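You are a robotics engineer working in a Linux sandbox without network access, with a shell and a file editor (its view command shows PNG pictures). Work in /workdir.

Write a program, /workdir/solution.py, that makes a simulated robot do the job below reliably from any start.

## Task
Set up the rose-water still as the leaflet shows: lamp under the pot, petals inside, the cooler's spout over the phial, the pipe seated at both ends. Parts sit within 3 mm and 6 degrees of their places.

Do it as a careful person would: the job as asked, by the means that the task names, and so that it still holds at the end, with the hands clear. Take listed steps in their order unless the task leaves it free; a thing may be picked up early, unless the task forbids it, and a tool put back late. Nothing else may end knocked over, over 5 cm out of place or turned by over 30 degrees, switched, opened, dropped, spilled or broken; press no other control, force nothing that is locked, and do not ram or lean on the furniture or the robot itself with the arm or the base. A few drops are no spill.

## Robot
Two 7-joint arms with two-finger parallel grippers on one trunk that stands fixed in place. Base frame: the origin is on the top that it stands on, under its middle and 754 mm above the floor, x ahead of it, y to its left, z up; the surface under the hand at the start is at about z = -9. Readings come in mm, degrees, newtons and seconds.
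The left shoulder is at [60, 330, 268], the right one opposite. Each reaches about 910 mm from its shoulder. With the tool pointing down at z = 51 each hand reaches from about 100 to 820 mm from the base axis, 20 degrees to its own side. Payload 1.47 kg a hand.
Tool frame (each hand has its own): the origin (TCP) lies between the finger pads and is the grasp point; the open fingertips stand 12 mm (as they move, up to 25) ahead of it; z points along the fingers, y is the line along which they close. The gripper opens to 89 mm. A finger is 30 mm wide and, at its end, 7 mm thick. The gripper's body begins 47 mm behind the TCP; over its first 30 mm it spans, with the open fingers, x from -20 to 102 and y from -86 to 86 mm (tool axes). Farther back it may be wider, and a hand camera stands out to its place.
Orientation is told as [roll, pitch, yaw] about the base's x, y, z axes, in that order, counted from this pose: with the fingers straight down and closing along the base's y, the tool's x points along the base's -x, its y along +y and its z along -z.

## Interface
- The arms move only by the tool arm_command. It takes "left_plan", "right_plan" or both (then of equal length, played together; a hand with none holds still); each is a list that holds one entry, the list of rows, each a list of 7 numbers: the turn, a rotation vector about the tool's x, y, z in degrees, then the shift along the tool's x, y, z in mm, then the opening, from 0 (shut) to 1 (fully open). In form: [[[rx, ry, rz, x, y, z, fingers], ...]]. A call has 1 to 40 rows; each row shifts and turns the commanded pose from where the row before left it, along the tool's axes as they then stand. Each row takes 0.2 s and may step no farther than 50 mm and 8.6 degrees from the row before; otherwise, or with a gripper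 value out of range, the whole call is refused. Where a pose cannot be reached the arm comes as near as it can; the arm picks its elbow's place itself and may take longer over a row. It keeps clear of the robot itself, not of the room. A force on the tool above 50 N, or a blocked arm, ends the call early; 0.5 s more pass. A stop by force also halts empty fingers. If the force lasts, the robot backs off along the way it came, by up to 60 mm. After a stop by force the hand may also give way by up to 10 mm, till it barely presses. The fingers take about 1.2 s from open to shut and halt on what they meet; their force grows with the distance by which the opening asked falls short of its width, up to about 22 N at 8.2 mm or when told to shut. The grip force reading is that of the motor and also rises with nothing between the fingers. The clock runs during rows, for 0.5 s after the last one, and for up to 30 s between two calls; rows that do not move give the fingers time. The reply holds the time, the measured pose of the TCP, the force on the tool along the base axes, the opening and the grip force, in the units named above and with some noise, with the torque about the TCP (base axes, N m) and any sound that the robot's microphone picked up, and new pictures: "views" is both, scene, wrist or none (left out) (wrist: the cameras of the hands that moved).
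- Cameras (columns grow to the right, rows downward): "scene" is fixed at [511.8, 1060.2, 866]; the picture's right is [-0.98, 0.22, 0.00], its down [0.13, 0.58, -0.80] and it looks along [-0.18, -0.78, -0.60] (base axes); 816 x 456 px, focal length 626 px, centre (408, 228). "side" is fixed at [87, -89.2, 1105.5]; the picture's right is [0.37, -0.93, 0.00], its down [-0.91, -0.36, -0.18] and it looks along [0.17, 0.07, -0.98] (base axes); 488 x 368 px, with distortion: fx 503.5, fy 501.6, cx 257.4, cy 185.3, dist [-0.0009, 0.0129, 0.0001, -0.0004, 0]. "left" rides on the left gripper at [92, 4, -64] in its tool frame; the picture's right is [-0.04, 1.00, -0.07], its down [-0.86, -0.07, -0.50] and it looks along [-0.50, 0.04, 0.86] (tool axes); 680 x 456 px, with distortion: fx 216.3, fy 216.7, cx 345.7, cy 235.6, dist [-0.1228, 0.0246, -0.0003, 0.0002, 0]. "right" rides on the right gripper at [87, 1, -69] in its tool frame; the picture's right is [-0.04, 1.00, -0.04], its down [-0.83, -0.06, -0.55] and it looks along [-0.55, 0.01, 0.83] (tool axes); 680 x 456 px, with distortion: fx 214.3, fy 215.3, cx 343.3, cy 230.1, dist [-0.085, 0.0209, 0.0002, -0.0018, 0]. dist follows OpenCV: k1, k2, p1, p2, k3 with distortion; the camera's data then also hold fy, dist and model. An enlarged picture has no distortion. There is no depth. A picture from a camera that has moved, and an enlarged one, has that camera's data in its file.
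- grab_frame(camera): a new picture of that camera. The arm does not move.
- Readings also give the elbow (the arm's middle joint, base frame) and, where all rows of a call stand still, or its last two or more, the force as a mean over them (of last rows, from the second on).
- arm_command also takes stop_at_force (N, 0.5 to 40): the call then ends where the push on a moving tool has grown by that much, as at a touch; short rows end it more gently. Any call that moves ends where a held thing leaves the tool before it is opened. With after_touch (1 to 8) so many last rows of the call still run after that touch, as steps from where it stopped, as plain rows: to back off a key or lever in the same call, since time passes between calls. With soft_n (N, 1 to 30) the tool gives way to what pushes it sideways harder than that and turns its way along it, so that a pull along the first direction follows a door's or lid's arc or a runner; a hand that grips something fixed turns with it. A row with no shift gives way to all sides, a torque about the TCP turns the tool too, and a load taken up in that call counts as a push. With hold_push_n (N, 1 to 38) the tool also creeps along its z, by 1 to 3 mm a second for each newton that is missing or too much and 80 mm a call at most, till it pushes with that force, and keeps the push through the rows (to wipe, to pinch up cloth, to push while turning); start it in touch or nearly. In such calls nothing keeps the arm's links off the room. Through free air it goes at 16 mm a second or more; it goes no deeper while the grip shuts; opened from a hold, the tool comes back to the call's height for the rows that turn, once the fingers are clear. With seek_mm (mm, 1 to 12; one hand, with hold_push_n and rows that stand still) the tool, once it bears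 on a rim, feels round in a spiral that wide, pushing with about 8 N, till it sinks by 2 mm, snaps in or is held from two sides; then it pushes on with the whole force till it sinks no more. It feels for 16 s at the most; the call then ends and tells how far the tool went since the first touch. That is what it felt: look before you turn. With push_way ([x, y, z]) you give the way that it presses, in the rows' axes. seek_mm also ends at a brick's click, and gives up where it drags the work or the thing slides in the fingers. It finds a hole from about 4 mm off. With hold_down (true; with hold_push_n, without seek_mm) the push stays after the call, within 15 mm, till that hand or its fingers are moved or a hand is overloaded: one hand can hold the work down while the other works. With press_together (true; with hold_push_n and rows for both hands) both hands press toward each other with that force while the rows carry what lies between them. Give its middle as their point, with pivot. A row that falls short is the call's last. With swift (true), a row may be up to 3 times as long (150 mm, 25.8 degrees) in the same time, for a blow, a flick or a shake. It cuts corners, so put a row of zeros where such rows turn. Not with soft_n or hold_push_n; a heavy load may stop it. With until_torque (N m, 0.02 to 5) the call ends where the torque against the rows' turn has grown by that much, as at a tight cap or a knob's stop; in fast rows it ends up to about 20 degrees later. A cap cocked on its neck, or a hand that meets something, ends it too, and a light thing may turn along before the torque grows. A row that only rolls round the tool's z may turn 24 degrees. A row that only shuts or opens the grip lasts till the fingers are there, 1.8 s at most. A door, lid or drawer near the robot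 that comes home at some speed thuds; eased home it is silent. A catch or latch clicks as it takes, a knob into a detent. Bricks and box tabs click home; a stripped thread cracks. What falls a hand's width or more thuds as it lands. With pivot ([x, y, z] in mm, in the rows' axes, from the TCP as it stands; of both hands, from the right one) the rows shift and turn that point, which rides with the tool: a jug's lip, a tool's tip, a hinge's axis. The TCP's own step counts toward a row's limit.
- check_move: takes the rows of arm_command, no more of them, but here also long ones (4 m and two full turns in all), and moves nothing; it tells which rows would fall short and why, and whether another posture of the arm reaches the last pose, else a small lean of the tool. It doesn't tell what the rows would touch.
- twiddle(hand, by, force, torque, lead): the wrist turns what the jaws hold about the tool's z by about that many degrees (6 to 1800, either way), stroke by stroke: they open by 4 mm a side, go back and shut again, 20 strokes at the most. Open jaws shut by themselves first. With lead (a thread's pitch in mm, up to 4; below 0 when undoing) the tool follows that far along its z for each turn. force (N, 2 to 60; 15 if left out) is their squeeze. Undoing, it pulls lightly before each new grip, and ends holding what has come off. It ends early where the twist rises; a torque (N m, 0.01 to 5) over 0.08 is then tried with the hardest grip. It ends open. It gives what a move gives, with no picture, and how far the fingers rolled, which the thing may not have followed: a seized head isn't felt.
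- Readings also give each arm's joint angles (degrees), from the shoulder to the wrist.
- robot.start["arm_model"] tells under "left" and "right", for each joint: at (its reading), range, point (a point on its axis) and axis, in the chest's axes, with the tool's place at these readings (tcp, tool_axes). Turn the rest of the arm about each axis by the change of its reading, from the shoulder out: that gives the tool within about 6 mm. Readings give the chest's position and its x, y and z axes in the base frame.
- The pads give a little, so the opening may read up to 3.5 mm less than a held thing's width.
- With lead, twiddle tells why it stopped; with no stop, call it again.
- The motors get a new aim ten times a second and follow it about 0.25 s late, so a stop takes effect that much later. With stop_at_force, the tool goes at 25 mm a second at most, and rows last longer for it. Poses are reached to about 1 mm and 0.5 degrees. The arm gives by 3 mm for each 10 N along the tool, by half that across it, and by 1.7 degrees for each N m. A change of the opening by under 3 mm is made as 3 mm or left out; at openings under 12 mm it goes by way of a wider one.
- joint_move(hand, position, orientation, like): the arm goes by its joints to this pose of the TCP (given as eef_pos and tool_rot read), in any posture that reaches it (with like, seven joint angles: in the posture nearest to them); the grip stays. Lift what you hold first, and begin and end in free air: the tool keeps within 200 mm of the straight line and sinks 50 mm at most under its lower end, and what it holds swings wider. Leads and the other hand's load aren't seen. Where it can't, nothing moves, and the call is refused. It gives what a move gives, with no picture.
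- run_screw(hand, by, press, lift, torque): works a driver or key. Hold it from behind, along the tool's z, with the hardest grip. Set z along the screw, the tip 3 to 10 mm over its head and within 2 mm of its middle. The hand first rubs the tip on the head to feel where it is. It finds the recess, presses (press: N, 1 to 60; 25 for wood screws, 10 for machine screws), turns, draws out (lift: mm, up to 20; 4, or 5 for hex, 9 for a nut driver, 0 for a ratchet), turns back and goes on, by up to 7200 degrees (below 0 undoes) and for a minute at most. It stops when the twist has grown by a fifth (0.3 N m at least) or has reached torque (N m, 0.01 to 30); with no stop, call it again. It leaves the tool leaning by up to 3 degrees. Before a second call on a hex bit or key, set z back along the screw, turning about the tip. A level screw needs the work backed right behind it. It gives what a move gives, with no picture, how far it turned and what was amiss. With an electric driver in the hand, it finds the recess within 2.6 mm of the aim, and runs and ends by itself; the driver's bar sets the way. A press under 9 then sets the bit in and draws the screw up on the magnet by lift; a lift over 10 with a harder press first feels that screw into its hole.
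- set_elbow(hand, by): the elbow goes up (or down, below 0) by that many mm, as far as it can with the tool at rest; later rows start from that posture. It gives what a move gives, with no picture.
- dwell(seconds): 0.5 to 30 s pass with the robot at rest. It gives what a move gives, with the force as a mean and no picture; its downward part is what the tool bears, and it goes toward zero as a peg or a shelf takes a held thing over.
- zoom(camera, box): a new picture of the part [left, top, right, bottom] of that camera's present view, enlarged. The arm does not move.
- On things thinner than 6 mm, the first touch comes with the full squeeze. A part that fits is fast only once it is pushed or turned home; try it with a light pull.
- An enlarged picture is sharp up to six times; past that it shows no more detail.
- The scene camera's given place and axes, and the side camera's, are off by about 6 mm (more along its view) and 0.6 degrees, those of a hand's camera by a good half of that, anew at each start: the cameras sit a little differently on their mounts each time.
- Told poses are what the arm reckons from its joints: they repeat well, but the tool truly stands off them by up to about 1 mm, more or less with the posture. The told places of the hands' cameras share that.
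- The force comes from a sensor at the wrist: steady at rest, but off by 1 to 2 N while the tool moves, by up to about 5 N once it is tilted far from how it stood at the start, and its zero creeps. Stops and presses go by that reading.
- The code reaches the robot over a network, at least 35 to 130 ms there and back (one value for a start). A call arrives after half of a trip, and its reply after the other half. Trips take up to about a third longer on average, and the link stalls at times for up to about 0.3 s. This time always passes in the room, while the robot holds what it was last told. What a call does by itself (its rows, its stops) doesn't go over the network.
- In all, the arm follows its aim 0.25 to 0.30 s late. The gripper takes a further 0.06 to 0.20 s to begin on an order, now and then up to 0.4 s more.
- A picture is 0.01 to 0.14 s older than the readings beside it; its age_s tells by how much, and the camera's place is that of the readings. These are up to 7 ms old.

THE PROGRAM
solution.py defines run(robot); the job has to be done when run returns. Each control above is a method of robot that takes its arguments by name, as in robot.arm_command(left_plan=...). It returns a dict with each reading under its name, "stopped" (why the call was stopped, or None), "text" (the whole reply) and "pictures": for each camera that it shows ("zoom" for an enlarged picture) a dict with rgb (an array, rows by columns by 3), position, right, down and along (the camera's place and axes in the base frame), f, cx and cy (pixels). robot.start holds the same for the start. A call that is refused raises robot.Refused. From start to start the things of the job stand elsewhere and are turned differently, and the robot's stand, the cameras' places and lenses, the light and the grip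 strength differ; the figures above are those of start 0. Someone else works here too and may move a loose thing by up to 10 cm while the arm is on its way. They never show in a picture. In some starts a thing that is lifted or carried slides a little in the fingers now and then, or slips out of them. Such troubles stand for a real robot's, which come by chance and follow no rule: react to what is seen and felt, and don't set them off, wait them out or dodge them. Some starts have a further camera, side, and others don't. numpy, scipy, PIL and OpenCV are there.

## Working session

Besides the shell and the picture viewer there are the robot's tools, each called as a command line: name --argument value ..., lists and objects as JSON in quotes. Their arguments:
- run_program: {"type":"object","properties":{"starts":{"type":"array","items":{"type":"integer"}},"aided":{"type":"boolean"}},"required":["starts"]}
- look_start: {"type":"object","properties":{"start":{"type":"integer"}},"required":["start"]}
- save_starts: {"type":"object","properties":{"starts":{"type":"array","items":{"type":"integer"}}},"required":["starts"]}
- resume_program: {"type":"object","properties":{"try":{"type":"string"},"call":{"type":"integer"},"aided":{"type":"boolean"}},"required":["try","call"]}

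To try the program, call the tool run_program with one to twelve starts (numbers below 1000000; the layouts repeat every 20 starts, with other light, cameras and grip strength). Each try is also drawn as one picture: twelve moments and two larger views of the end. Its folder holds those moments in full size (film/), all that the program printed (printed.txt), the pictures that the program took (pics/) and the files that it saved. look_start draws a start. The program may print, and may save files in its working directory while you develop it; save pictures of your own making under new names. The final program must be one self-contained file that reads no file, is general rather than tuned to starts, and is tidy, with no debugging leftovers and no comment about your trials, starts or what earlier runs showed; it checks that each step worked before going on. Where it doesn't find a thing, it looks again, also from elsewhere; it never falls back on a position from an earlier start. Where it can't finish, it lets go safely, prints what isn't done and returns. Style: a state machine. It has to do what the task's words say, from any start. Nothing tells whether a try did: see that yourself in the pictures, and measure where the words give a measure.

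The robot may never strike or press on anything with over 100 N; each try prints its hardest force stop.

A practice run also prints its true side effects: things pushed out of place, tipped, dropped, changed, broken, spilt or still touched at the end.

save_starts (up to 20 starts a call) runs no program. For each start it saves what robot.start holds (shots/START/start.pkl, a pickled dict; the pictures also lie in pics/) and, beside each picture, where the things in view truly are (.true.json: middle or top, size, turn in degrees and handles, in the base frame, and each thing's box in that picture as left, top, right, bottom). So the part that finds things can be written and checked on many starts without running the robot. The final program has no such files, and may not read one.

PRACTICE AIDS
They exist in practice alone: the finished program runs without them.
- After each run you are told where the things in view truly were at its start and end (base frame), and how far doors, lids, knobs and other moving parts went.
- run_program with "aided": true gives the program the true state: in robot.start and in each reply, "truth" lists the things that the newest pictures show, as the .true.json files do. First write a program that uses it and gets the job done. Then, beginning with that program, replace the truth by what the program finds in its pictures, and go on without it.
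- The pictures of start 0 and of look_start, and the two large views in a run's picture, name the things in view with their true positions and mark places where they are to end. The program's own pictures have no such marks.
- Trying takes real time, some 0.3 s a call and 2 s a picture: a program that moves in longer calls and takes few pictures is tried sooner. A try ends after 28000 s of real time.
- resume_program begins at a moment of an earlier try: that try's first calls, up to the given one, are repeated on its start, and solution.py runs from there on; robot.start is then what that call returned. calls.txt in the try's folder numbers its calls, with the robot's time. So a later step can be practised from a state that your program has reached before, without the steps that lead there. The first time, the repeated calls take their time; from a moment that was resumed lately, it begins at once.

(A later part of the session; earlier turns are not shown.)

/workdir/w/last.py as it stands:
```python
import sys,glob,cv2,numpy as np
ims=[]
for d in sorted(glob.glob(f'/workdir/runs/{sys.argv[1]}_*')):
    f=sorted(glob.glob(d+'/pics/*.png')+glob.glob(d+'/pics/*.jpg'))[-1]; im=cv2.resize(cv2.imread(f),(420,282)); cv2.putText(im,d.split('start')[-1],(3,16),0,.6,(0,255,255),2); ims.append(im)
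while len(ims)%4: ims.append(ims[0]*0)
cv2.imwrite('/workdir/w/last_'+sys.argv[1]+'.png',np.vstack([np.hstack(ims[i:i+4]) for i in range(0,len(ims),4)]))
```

```bash
cd /workdir && cmp solution.py w/final_v5.py && echo same; cat w/ends.py | head -60; ls runs | tail -15
```

```text
same
import sys,json,glob,numpy as np
G=dict(lamp=(-85,37.5),phial=(112,50.5),pot=(-85,112.5),basket=(-85,151.5),dome=(-85,186),cooler=(68.5,147.3),pipe=(-17.5,228))
def scale(l):
    for f in glob.glob(f'/workdir/shots/{l}/**/*.true.json',recursive=True):
        d=json.load(open(f))
        for t in (d['things'] if isinstance(d,dict) else d):
            if t['name']=='still stand': return max(t['size'])/300
for line in sys.stdin:
    v=[float(x) for x in line.replace(';',' ').split()]
    if not v: continue
    n=int(v[0]); s=scale(n%20); st=np.array(v[1:4]); yaw=v[4]; P=np.array(v[5:26]).reshape(7,3); cy,py=v[26:28]
    a=np.radians(-yaw); R=np.array([[np.cos(a),-np.sin(a),0],[np.sin(a),np.cos(a),0],[0,0,1]])
    e=[np.linalg.norm(R@(p-st)-np.array([x,0,z-48])*s) for p,(x,z) in zip(P,G.values())]
    w=lambda d:abs((d+180)%360-180)
    print(n,f's={s:.3f}',' '.join(f'{k}:{x:.1f}' for k,x in zip(G,e)),'yaw',w(cy-yaw),w(py-yaw),'OK' if max(e)<3 and max(w(cy-yaw),w(py-yaw))<6 else 'BAD')
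054_start964887
055_start908429
056_start908429
057_start143216
057_start27453
057_start281639
057_start318871
057_start413789
057_start486775
057_start534958
057_start59341
057_start655092
057_start698000
057_start770897
057_start902134
```

```bash
cd /workdir && cat runs/057_start486775/printed.txt; ls runs/057_start486775; ls runs/057_start486775/pics | wc -l; head -100 runs/057_start486775/calls.txt
```

```text
lamp: the carry was stopped in row 16 (left hand): the held thing left the tool; the commanded pose is now the measured one
lamp: it is no longer where it was
lamp: no hand can take it or push it where it is
lamp: the move was stopped in row 16 (left hand): the force on the tool changed by as much as was asked; the commanded pose now lies on the row's line, as far along as the tool got
lamp: the move was stopped in row 16 (left hand): the force on the tool changed by as much as was asked; the commanded pose now lies on the row's line, as far along as the tool got
lamp: no hand can take it where it is
lamp: no hand can take it where it is
lamp: no hand can take it where it is
lamp: no hand can take it where it is
lamp: no hand can take it where it is
lamp: no hand can take it where it is
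lamp: no hand can take it where it is
lamp: no hand can take it where it is
lamp: no hand can take it where it is
lamp: no hand can take it where it is
Not done, not in place: lamp, phial, pot, basket, dome, cooler, pipe.
calls.txt
film
film.png
pics
printed.txt
solution.py
226
1 3.6 s joint_move
2 4.7 s dwell
3 8.2 s joint_move
4 9.3 s dwell
5 12.3 s joint_move
6 13.3 s dwell
7 15.4 s arm_command
8 15.4 s zoom
9 16.6 s joint_move
10 17.7 s dwell
11 19.5 s arm_command
12 19.6 s zoom
13 20.9 s joint_move
14 22.0 s dwell
15 23.8 s arm_command
16 23.9 s zoom
17 26.9 s joint_move
18 28.0 s dwell
19 31.1 s joint_move
20 32.2 s dwell
21 34.2 s arm_command
22 34.3 s zoom
23 35.6 s joint_move
24 36.7 s dwell
25 38.3 s arm_command
26 38.4 s zoom
27 39.7 s joint_move
28 40.8 s dwell
29 42.6 s arm_command
30 42.7 s zoom
31 44.3 s joint_move
32 45.3 s dwell
33 45.4 s zoom
34 47.2 s joint_move
35 48.3 s dwell
36 48.4 s zoom
37 50.5 s joint_move
38 51.6 s dwell
39 55.3 s joint_move
40 56.4 s dwell
41 56.5 s zoom
42 58.1 s joint_move
43 59.2 s dwell
44 59.3 s zoom
45 74.9 s joint_move
46 76.0 s dwell
47 76.1 s zoom
48 77.8 s joint_move
49 78.9 s dwell
50 79.0 s zoom
51 91.5 s joint_move
52 92.6 s dwell
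53 94.8 s joint_move
54 95.9 s dwell
55 95.9 s zoom
56 97.9 s joint_move
57 99.1 s dwell
58 99.2 s zoom
59 110.2 s joint_move
60 111.3 s dwell
61 113.2 s joint_move
62 114.3 s dwell
63 114.4 s zoom
64 116.4 s joint_move
65 117.4 s dwell
66 117.5 s zoom
67 117.7 s zoom
68 125.3 s arm_command
69 126.9 s joint_move
70 128.0 s dwell
71 128.0 s check_move
72 129.9 s arm_command
73 129.9 s check_move
74 130.0 s zoom
75 130.2 s zoom
76 133.4 s arm_command
77 133.5 s zoom
78 134.8 s arm_command
79 136.6 s arm_command
80 138.4 s arm_command
81 138.5 s zoom
82 139.0 s check_move
83 139.2 s check_move
84 143.0 s arm_command
85 144.7 s arm_command
86 144.8 s check_move
87 146.4 s arm_command
88 148.6 s joint_move
89 149.7 s dwell
90 149.8 s zoom
91 151.6 s joint_move
92 152.7 s dwell
93 152.7 s zoom
94 154.3 s joint_move
95 155.4 s dwell
96 155.5 s zoom
97 157.6 s joint_move
98 158.6 s dwell
99 158.7 s zoom
100 161.7 s arm_command
```

```bash
cd /workdir && python3 w/ends.py <<'E'
318871 336 88 45 -156; 411 122 35; 238 44 48; 411 121 108; 412 122 146; 410 122 179; 275 60 141; 350 95 219; -155 -155
655092 255 -40 43 -92; 257 39 34; 252 -144 46; 257 39 103; 257 38 139; 257 38 172; 254 -103 135; 255 -24 210; -91 -91
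27453 243 -17 41 -118; 281 54 31; 191 -112 43; 281 55 103; 281 56 140; 281 55 174; 211 -75 136; 251 -2 213; -119 -118
902134 251 82 43 81; 238 4 34; 267 186 46; 238 4 104; 238 3 140; 237 3 173; 261 145 136; 247 65 211; 81 80
143216 297 35 42 4; 215 28 32; 405 42 45; 215 29 105; 216 28 142; 215 28 176; 363 39 138; 280 32 216; 4 4
770897 257 -91 42 163; 336 -115 32; 151 -59 45; 337 -115 106; 338 -116 144; 337 -115 178; 193 -71 140; 274 -95 219; 162 163
534958 197 -23 36 118; 235 -95 27; 147 72 39; 235 -95 99; 233 -95 136; 233 -95 169; 167 35 132; 204 -38 209; 117 117
281639 275 -44 40 -90; 276 38 30; 275 -152 42; 276 39 103; 277 39 141; 276 40 175; 274 -109 136; 276 -25 215; -91 -91
698000 229 -32 36 23; 155 -63 26; 327 9 39; 155 -63 97; 154 -63 134; 155 -63 167; 289 -6 130; 214 -38 206; 23 23
59341 256 149 37 -4; 174 155 27; 364 141 40; 174 156 100; 174 155 138; 174 155 172; 322 145 134; 239 150 212; -4 -4
413789 260 -180 43 6; 179 -189 34; 366 -169 46; 179 -188 105; 179 -189 142; 180 -188 175; 325 -173 137; 243 -182 214; 7 5
E
python3 w/last.py 057
```

```text
318871 s=0.967 lamp:0.6 phial:1.1 pot:0.8 basket:1.5 dome:1.4 cooler:1.2 pipe:1.5 yaw 1.0 1.0 OK
655092 s=0.923 lamp:1.2 phial:1.1 pot:1.0 basket:1.0 dome:1.8 cooler:1.3 pipe:1.0 yaw 1.0 1.0 OK
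27453 s=0.957 lamp:0.8 phial:1.8 pot:0.4 basket:1.2 dome:1.0 cooler:1.2 pipe:0.3 yaw 1.0 0.0 OK
902134 s=0.933 lamp:1.1 phial:1.1 pot:1.1 basket:1.0 dome:2.1 cooler:0.4 pipe:1.7 yaw 0.0 1.0 OK
143216 s=0.967 lamp:1.3 phial:0.8 pot:0.7 basket:1.6 dome:1.4 cooler:0.6 pipe:1.8 yaw 0.0 0.0 OK
770897 s=0.983 lamp:1.1 phial:0.9 pot:0.7 basket:1.2 dome:0.5 cooler:0.6 pipe:1.2 yaw 1.0 0.0 OK
534958 s=0.957 lamp:1.1 phial:0.8 pot:1.3 basket:2.4 dome:2.4 cooler:1.3 pipe:1.2 yaw 1.0 1.0 OK
281639 s=0.973 lamp:1.3 phial:1.1 pot:1.1 basket:2.0 dome:1.8 cooler:2.1 pipe:2.2 yaw 1.0 1.0 OK
698000 s=0.947 lamp:0.5 phial:0.9 pot:0.5 basket:1.0 dome:0.6 cooler:0.7 pipe:0.7 yaw 0.0 0.0 OK
59341 s=0.970 lamp:0.4 phial:0.8 pot:1.3 basket:0.7 dome:1.2 cooler:1.0 pipe:0.4 yaw 0.0 0.0 OK
413789 s=0.950 lamp:1.3 phial:0.7 pot:1.1 basket:1.1 dome:1.0 cooler:0.5 pipe:0.5 yaw 1.0 1.0 OK
```

View /workdir/runs/057_start486775/film.png

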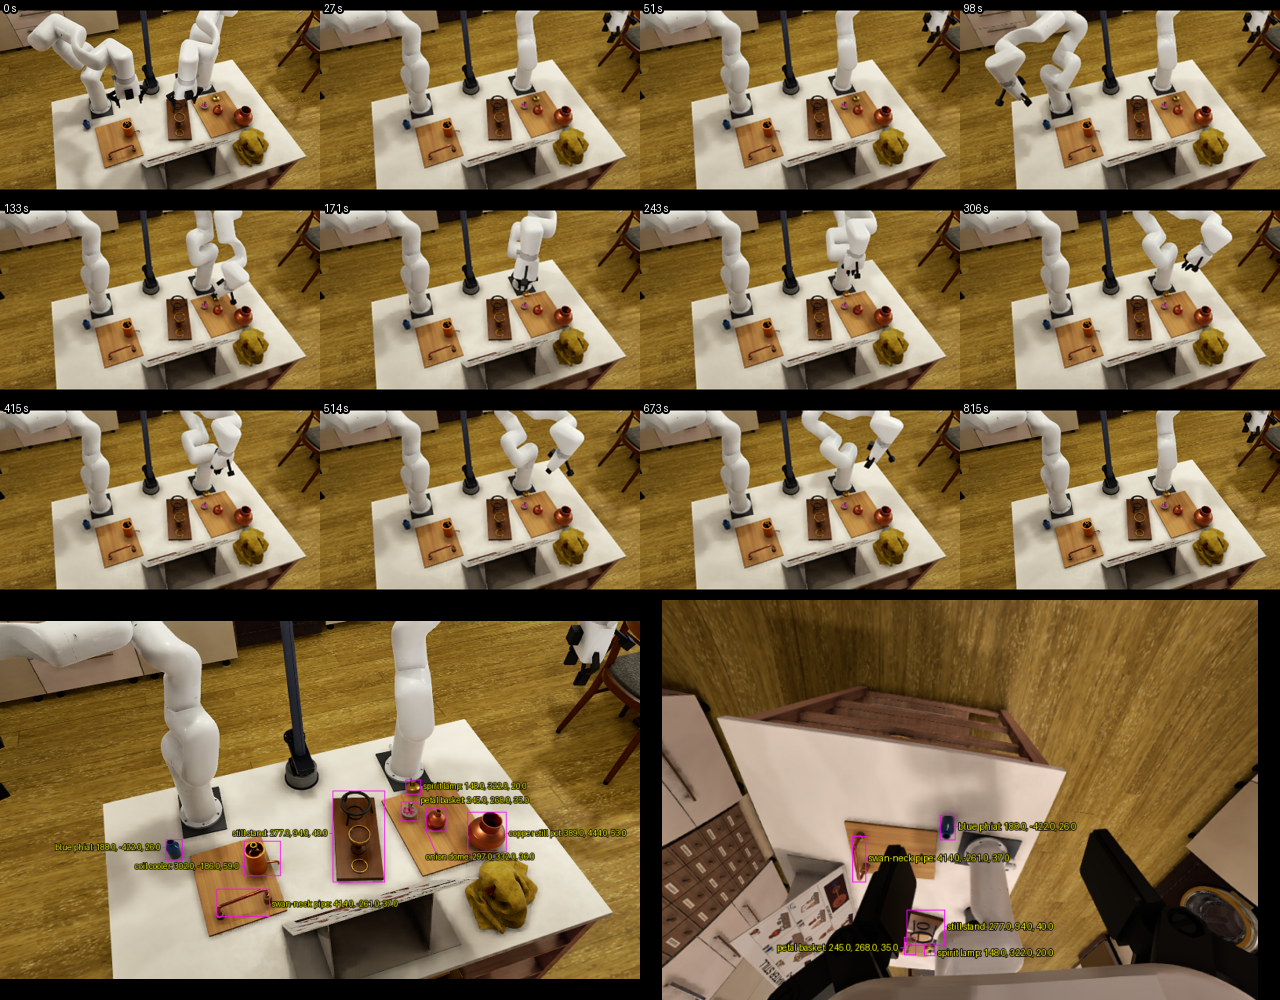

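View /workdir/w/last_057.png

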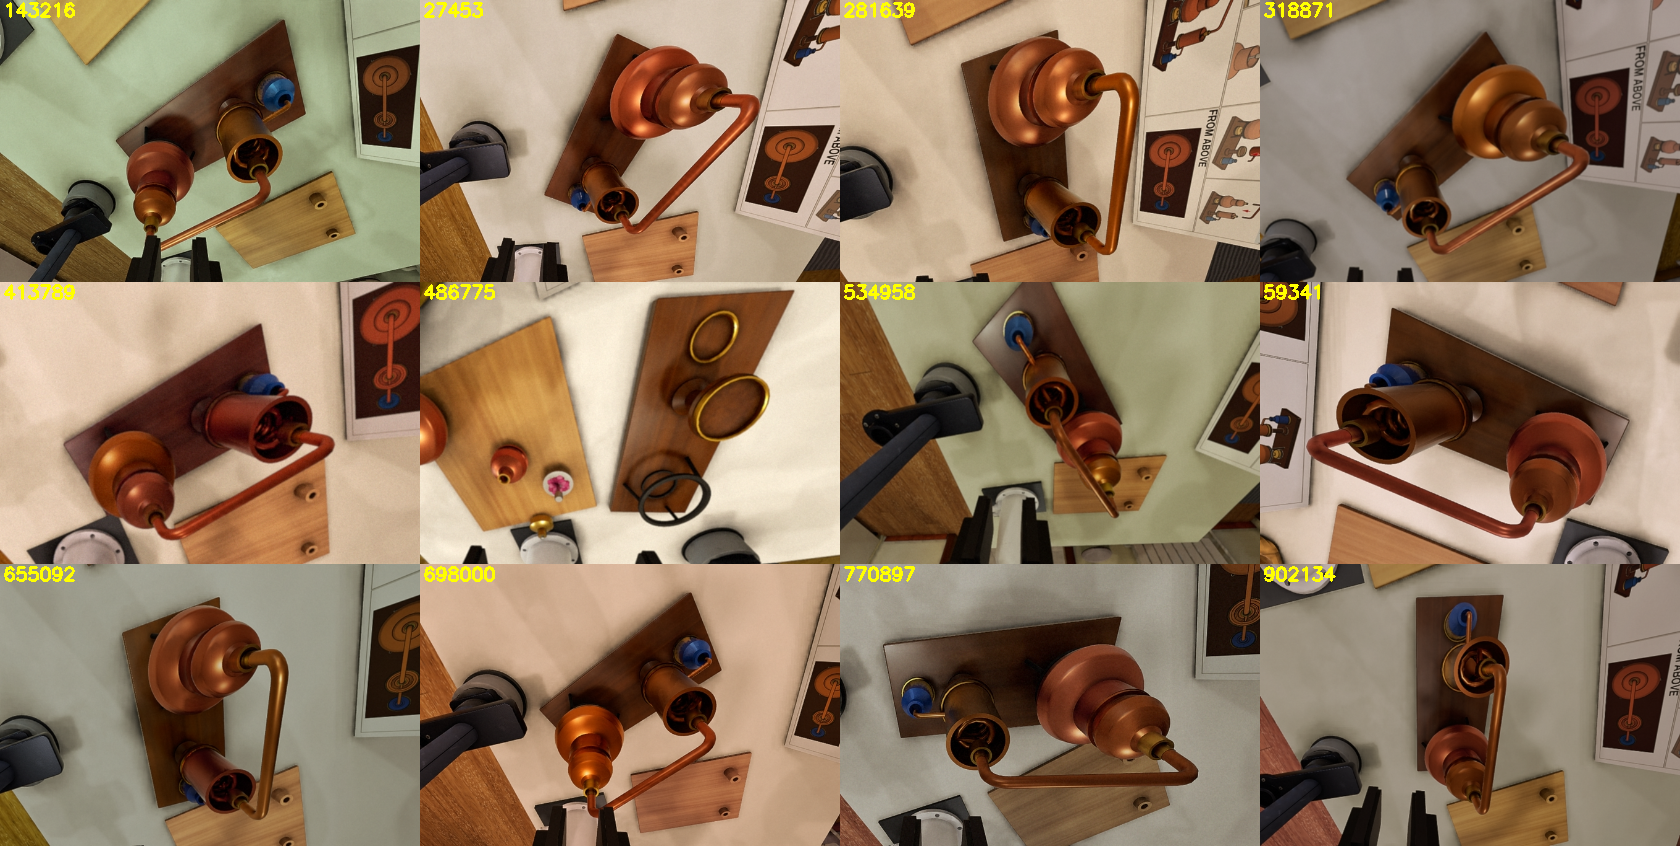

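```bash
cd /workdir && ls runs/057_start486775/pics | grep png | tr '\n' ' '; cat w/sheet.py; sed -n 100,200p runs/057_start486775/calls.txt | tr '\n' ';'
```

```text
000_left.png 000_right.png 000_scene.png 000_side.png 010_zoom.png 015_zoom.png 019_zoom.png 027_zoom.png 032_zoom.png 036_zoom.png 040_zoom.png 043_zoom.png 050_zoom.png 053_zoom.png 057_zoom.png 060_zoom.png 066_zoom.png 070_zoom.png 076_zoom.png 080_zoom.png 081_zoom.png 089_zoom.png 090_zoom.png 093_zoom.png 097_zoom.png 107_zoom.png 111_zoom.png 114_zoom.png 117_zoom.png 122_zoom.png 125_zoom.png 129_zoom.png 132_zoom.png 138_zoom.png 141_zoom.png 147_zoom.png 150_zoom.png 154_zoom.png 157_zoom.png 158_zoom.png 162_zoom.png 165_zoom.png 233_zoom.png 236_zoom.png 239_zoom.png 246_zoom.png 247_zoom.png 253_zoom.png 256_zoom.png 277_zoom.png 280_zoom.png 284_zoom.png 287_zoom.png 288_zoom.png 292_zoom.png 295_zoom.png 309_zoom.png 312_zoom.png 315_zoom.png 318_zoom.png 319_zoom.png 323_zoom.png 326_zoom.png 341_zoom.png 344_zoom.png 345_zoom.png 349_zoom.png 352_zoom.png 355_zoom.png 358_zoom.png 359_zoom.png 364_zoom.png 367_zoom.png 370_zoom.png 373_zoom.png 374_zoom.png 379_zoom.png 382_zoom.png 385_zoom.png 388_zoom.png 389_zoom.png 393_zoom.png 396_zoom.png 400_zoom.png 403_zoom.png 404_zoom.png 408_zoom.png 411_zoom.png 414_zoom.png 417_zoom.png 418_zoom.png 423_zoom.png 426_zoom.png 429_zoom.png 432_zoom.png 433_zoom.png 438_zoom.png 441_zoom.png 444_zoom.png 447_zoom.png 448_zoom.png 452_zoom.png 455_zoom.png 458_zoom.png 462_zoom.png 463_zoom.png 467_zoom.png 470_zoom.png 473_zoom.png 476_zoom.png 477_zoom.png 482_zoom.png 485_zoom.png import sys,glob,cv2,numpy as np
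ims=[]
for arg in sys.argv[1:]:
    d,a,b=arg.split(':')
    for f in sorted(glob.glob(f'/workdir/runs/{d}/pics/*_zoom.png')):
        n=int(f.split('/')[-1][:3])
        if int(a)<=n<=int(b):
            im=cv2.resize(cv2.imread(f),(200,134),interpolation=cv2.INTER_AREA); cv2.putText(im,f'{n}',(3,14),0,.45,(0,255,0),1); ims.append(im)
    while len(ims)%8: ims.append(ims[0]*0)
cv2.imwrite('/workdir/w/sheet.png',np.vstack([np.hstack(ims[i:i+8]) for i in range(0,len(ims),8)])); print(len(ims))
100 161.7 s arm_command;101 163.6 s joint_move;102 164.7 s dwell;103 164.8 s zoom;104 166.7 s joint_move;105 167.8 s dwell;106 167.9 s zoom;107 169.9 s joint_move;108 171.0 s dwell;109 171.1 s zoom;110 173.4 s joint_move;111 174.5 s dwell;112 174.6 s zoom;113 176.7 s joint_move;114 177.8 s dwell;115 180.4 s joint_move;116 181.5 s dwell;117 181.6 s zoom;118 183.1 s joint_move;119 184.2 s dwell;120 184.3 s zoom;121 205.8 s joint_move;122 206.9 s dwell;123 209.3 s joint_move;124 210.4 s dwell;125 210.5 s zoom;126 212.5 s joint_move;127 213.6 s dwell;128 213.7 s zoom;129 216.2 s joint_move;130 217.3 s dwell;131 217.4 s zoom;132 219.4 s joint_move;133 220.5 s dwell;134 220.5 s zoom;135 220.7 s zoom;136 242.5 s joint_move;137 243.6 s dwell;138 243.7 s zoom;139 245.7 s joint_move;140 246.8 s dwell;141 246.9 s zoom;142 251.0 s joint_move;143 252.1 s dwell;144 252.1 s check_move;145 255.0 s arm_command;146 255.1 s check_move;147 255.1 s check_move;148 257.6 s arm_command;149 259.1 s joint_move;150 260.2 s dwell;151 260.3 s check_move;152 262.1 s arm_command;153 262.2 s check_move;154 262.2 s check_move;155 264.1 s arm_command;156 268.3 s joint_move;157 269.4 s dwell;158 269.5 s check_move;159 271.3 s arm_command;160 271.4 s check_move;161 271.5 s check_move;162 273.5 s arm_command;163 277.6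 s joint_move;164 278.7 s dwell;165 278.8 s check_move;166 280.8 s arm_command;167 280.9 s check_move;168 281.0 s check_move;169 282.8 s arm_command;170 287.1 s joint_move;171 288.2 s dwell;172 288.3 s check_move;173 290.1 s arm_command;174 290.2 s check_move;175 290.3 s check_move;176 292.1 s arm_command;177 296.7 s joint_move;178 297.8 s dwell;179 297.9 s check_move;180 299.7 s arm_command;181 299.8 s check_move;182 299.9 s check_move;183 301.9 s arm_command;184 306.0 s joint_move;185 307.1 s dwell;186 307.2 s check_move;187 309.2 s arm_command;188 309.3 s check_move;189 309.4 s check_move;190 311.2 s arm_command;191 313.7 s joint_move;192 314.8 s dwell;193 317.6 s joint_move;194 318.6 s dwell;195 319.6 s joint_move;196 320.7 s dwell;197 322.0 s arm_command;198 324.2 s joint_move;199 325.3 s dwell;200 325.3 s zoom;
```

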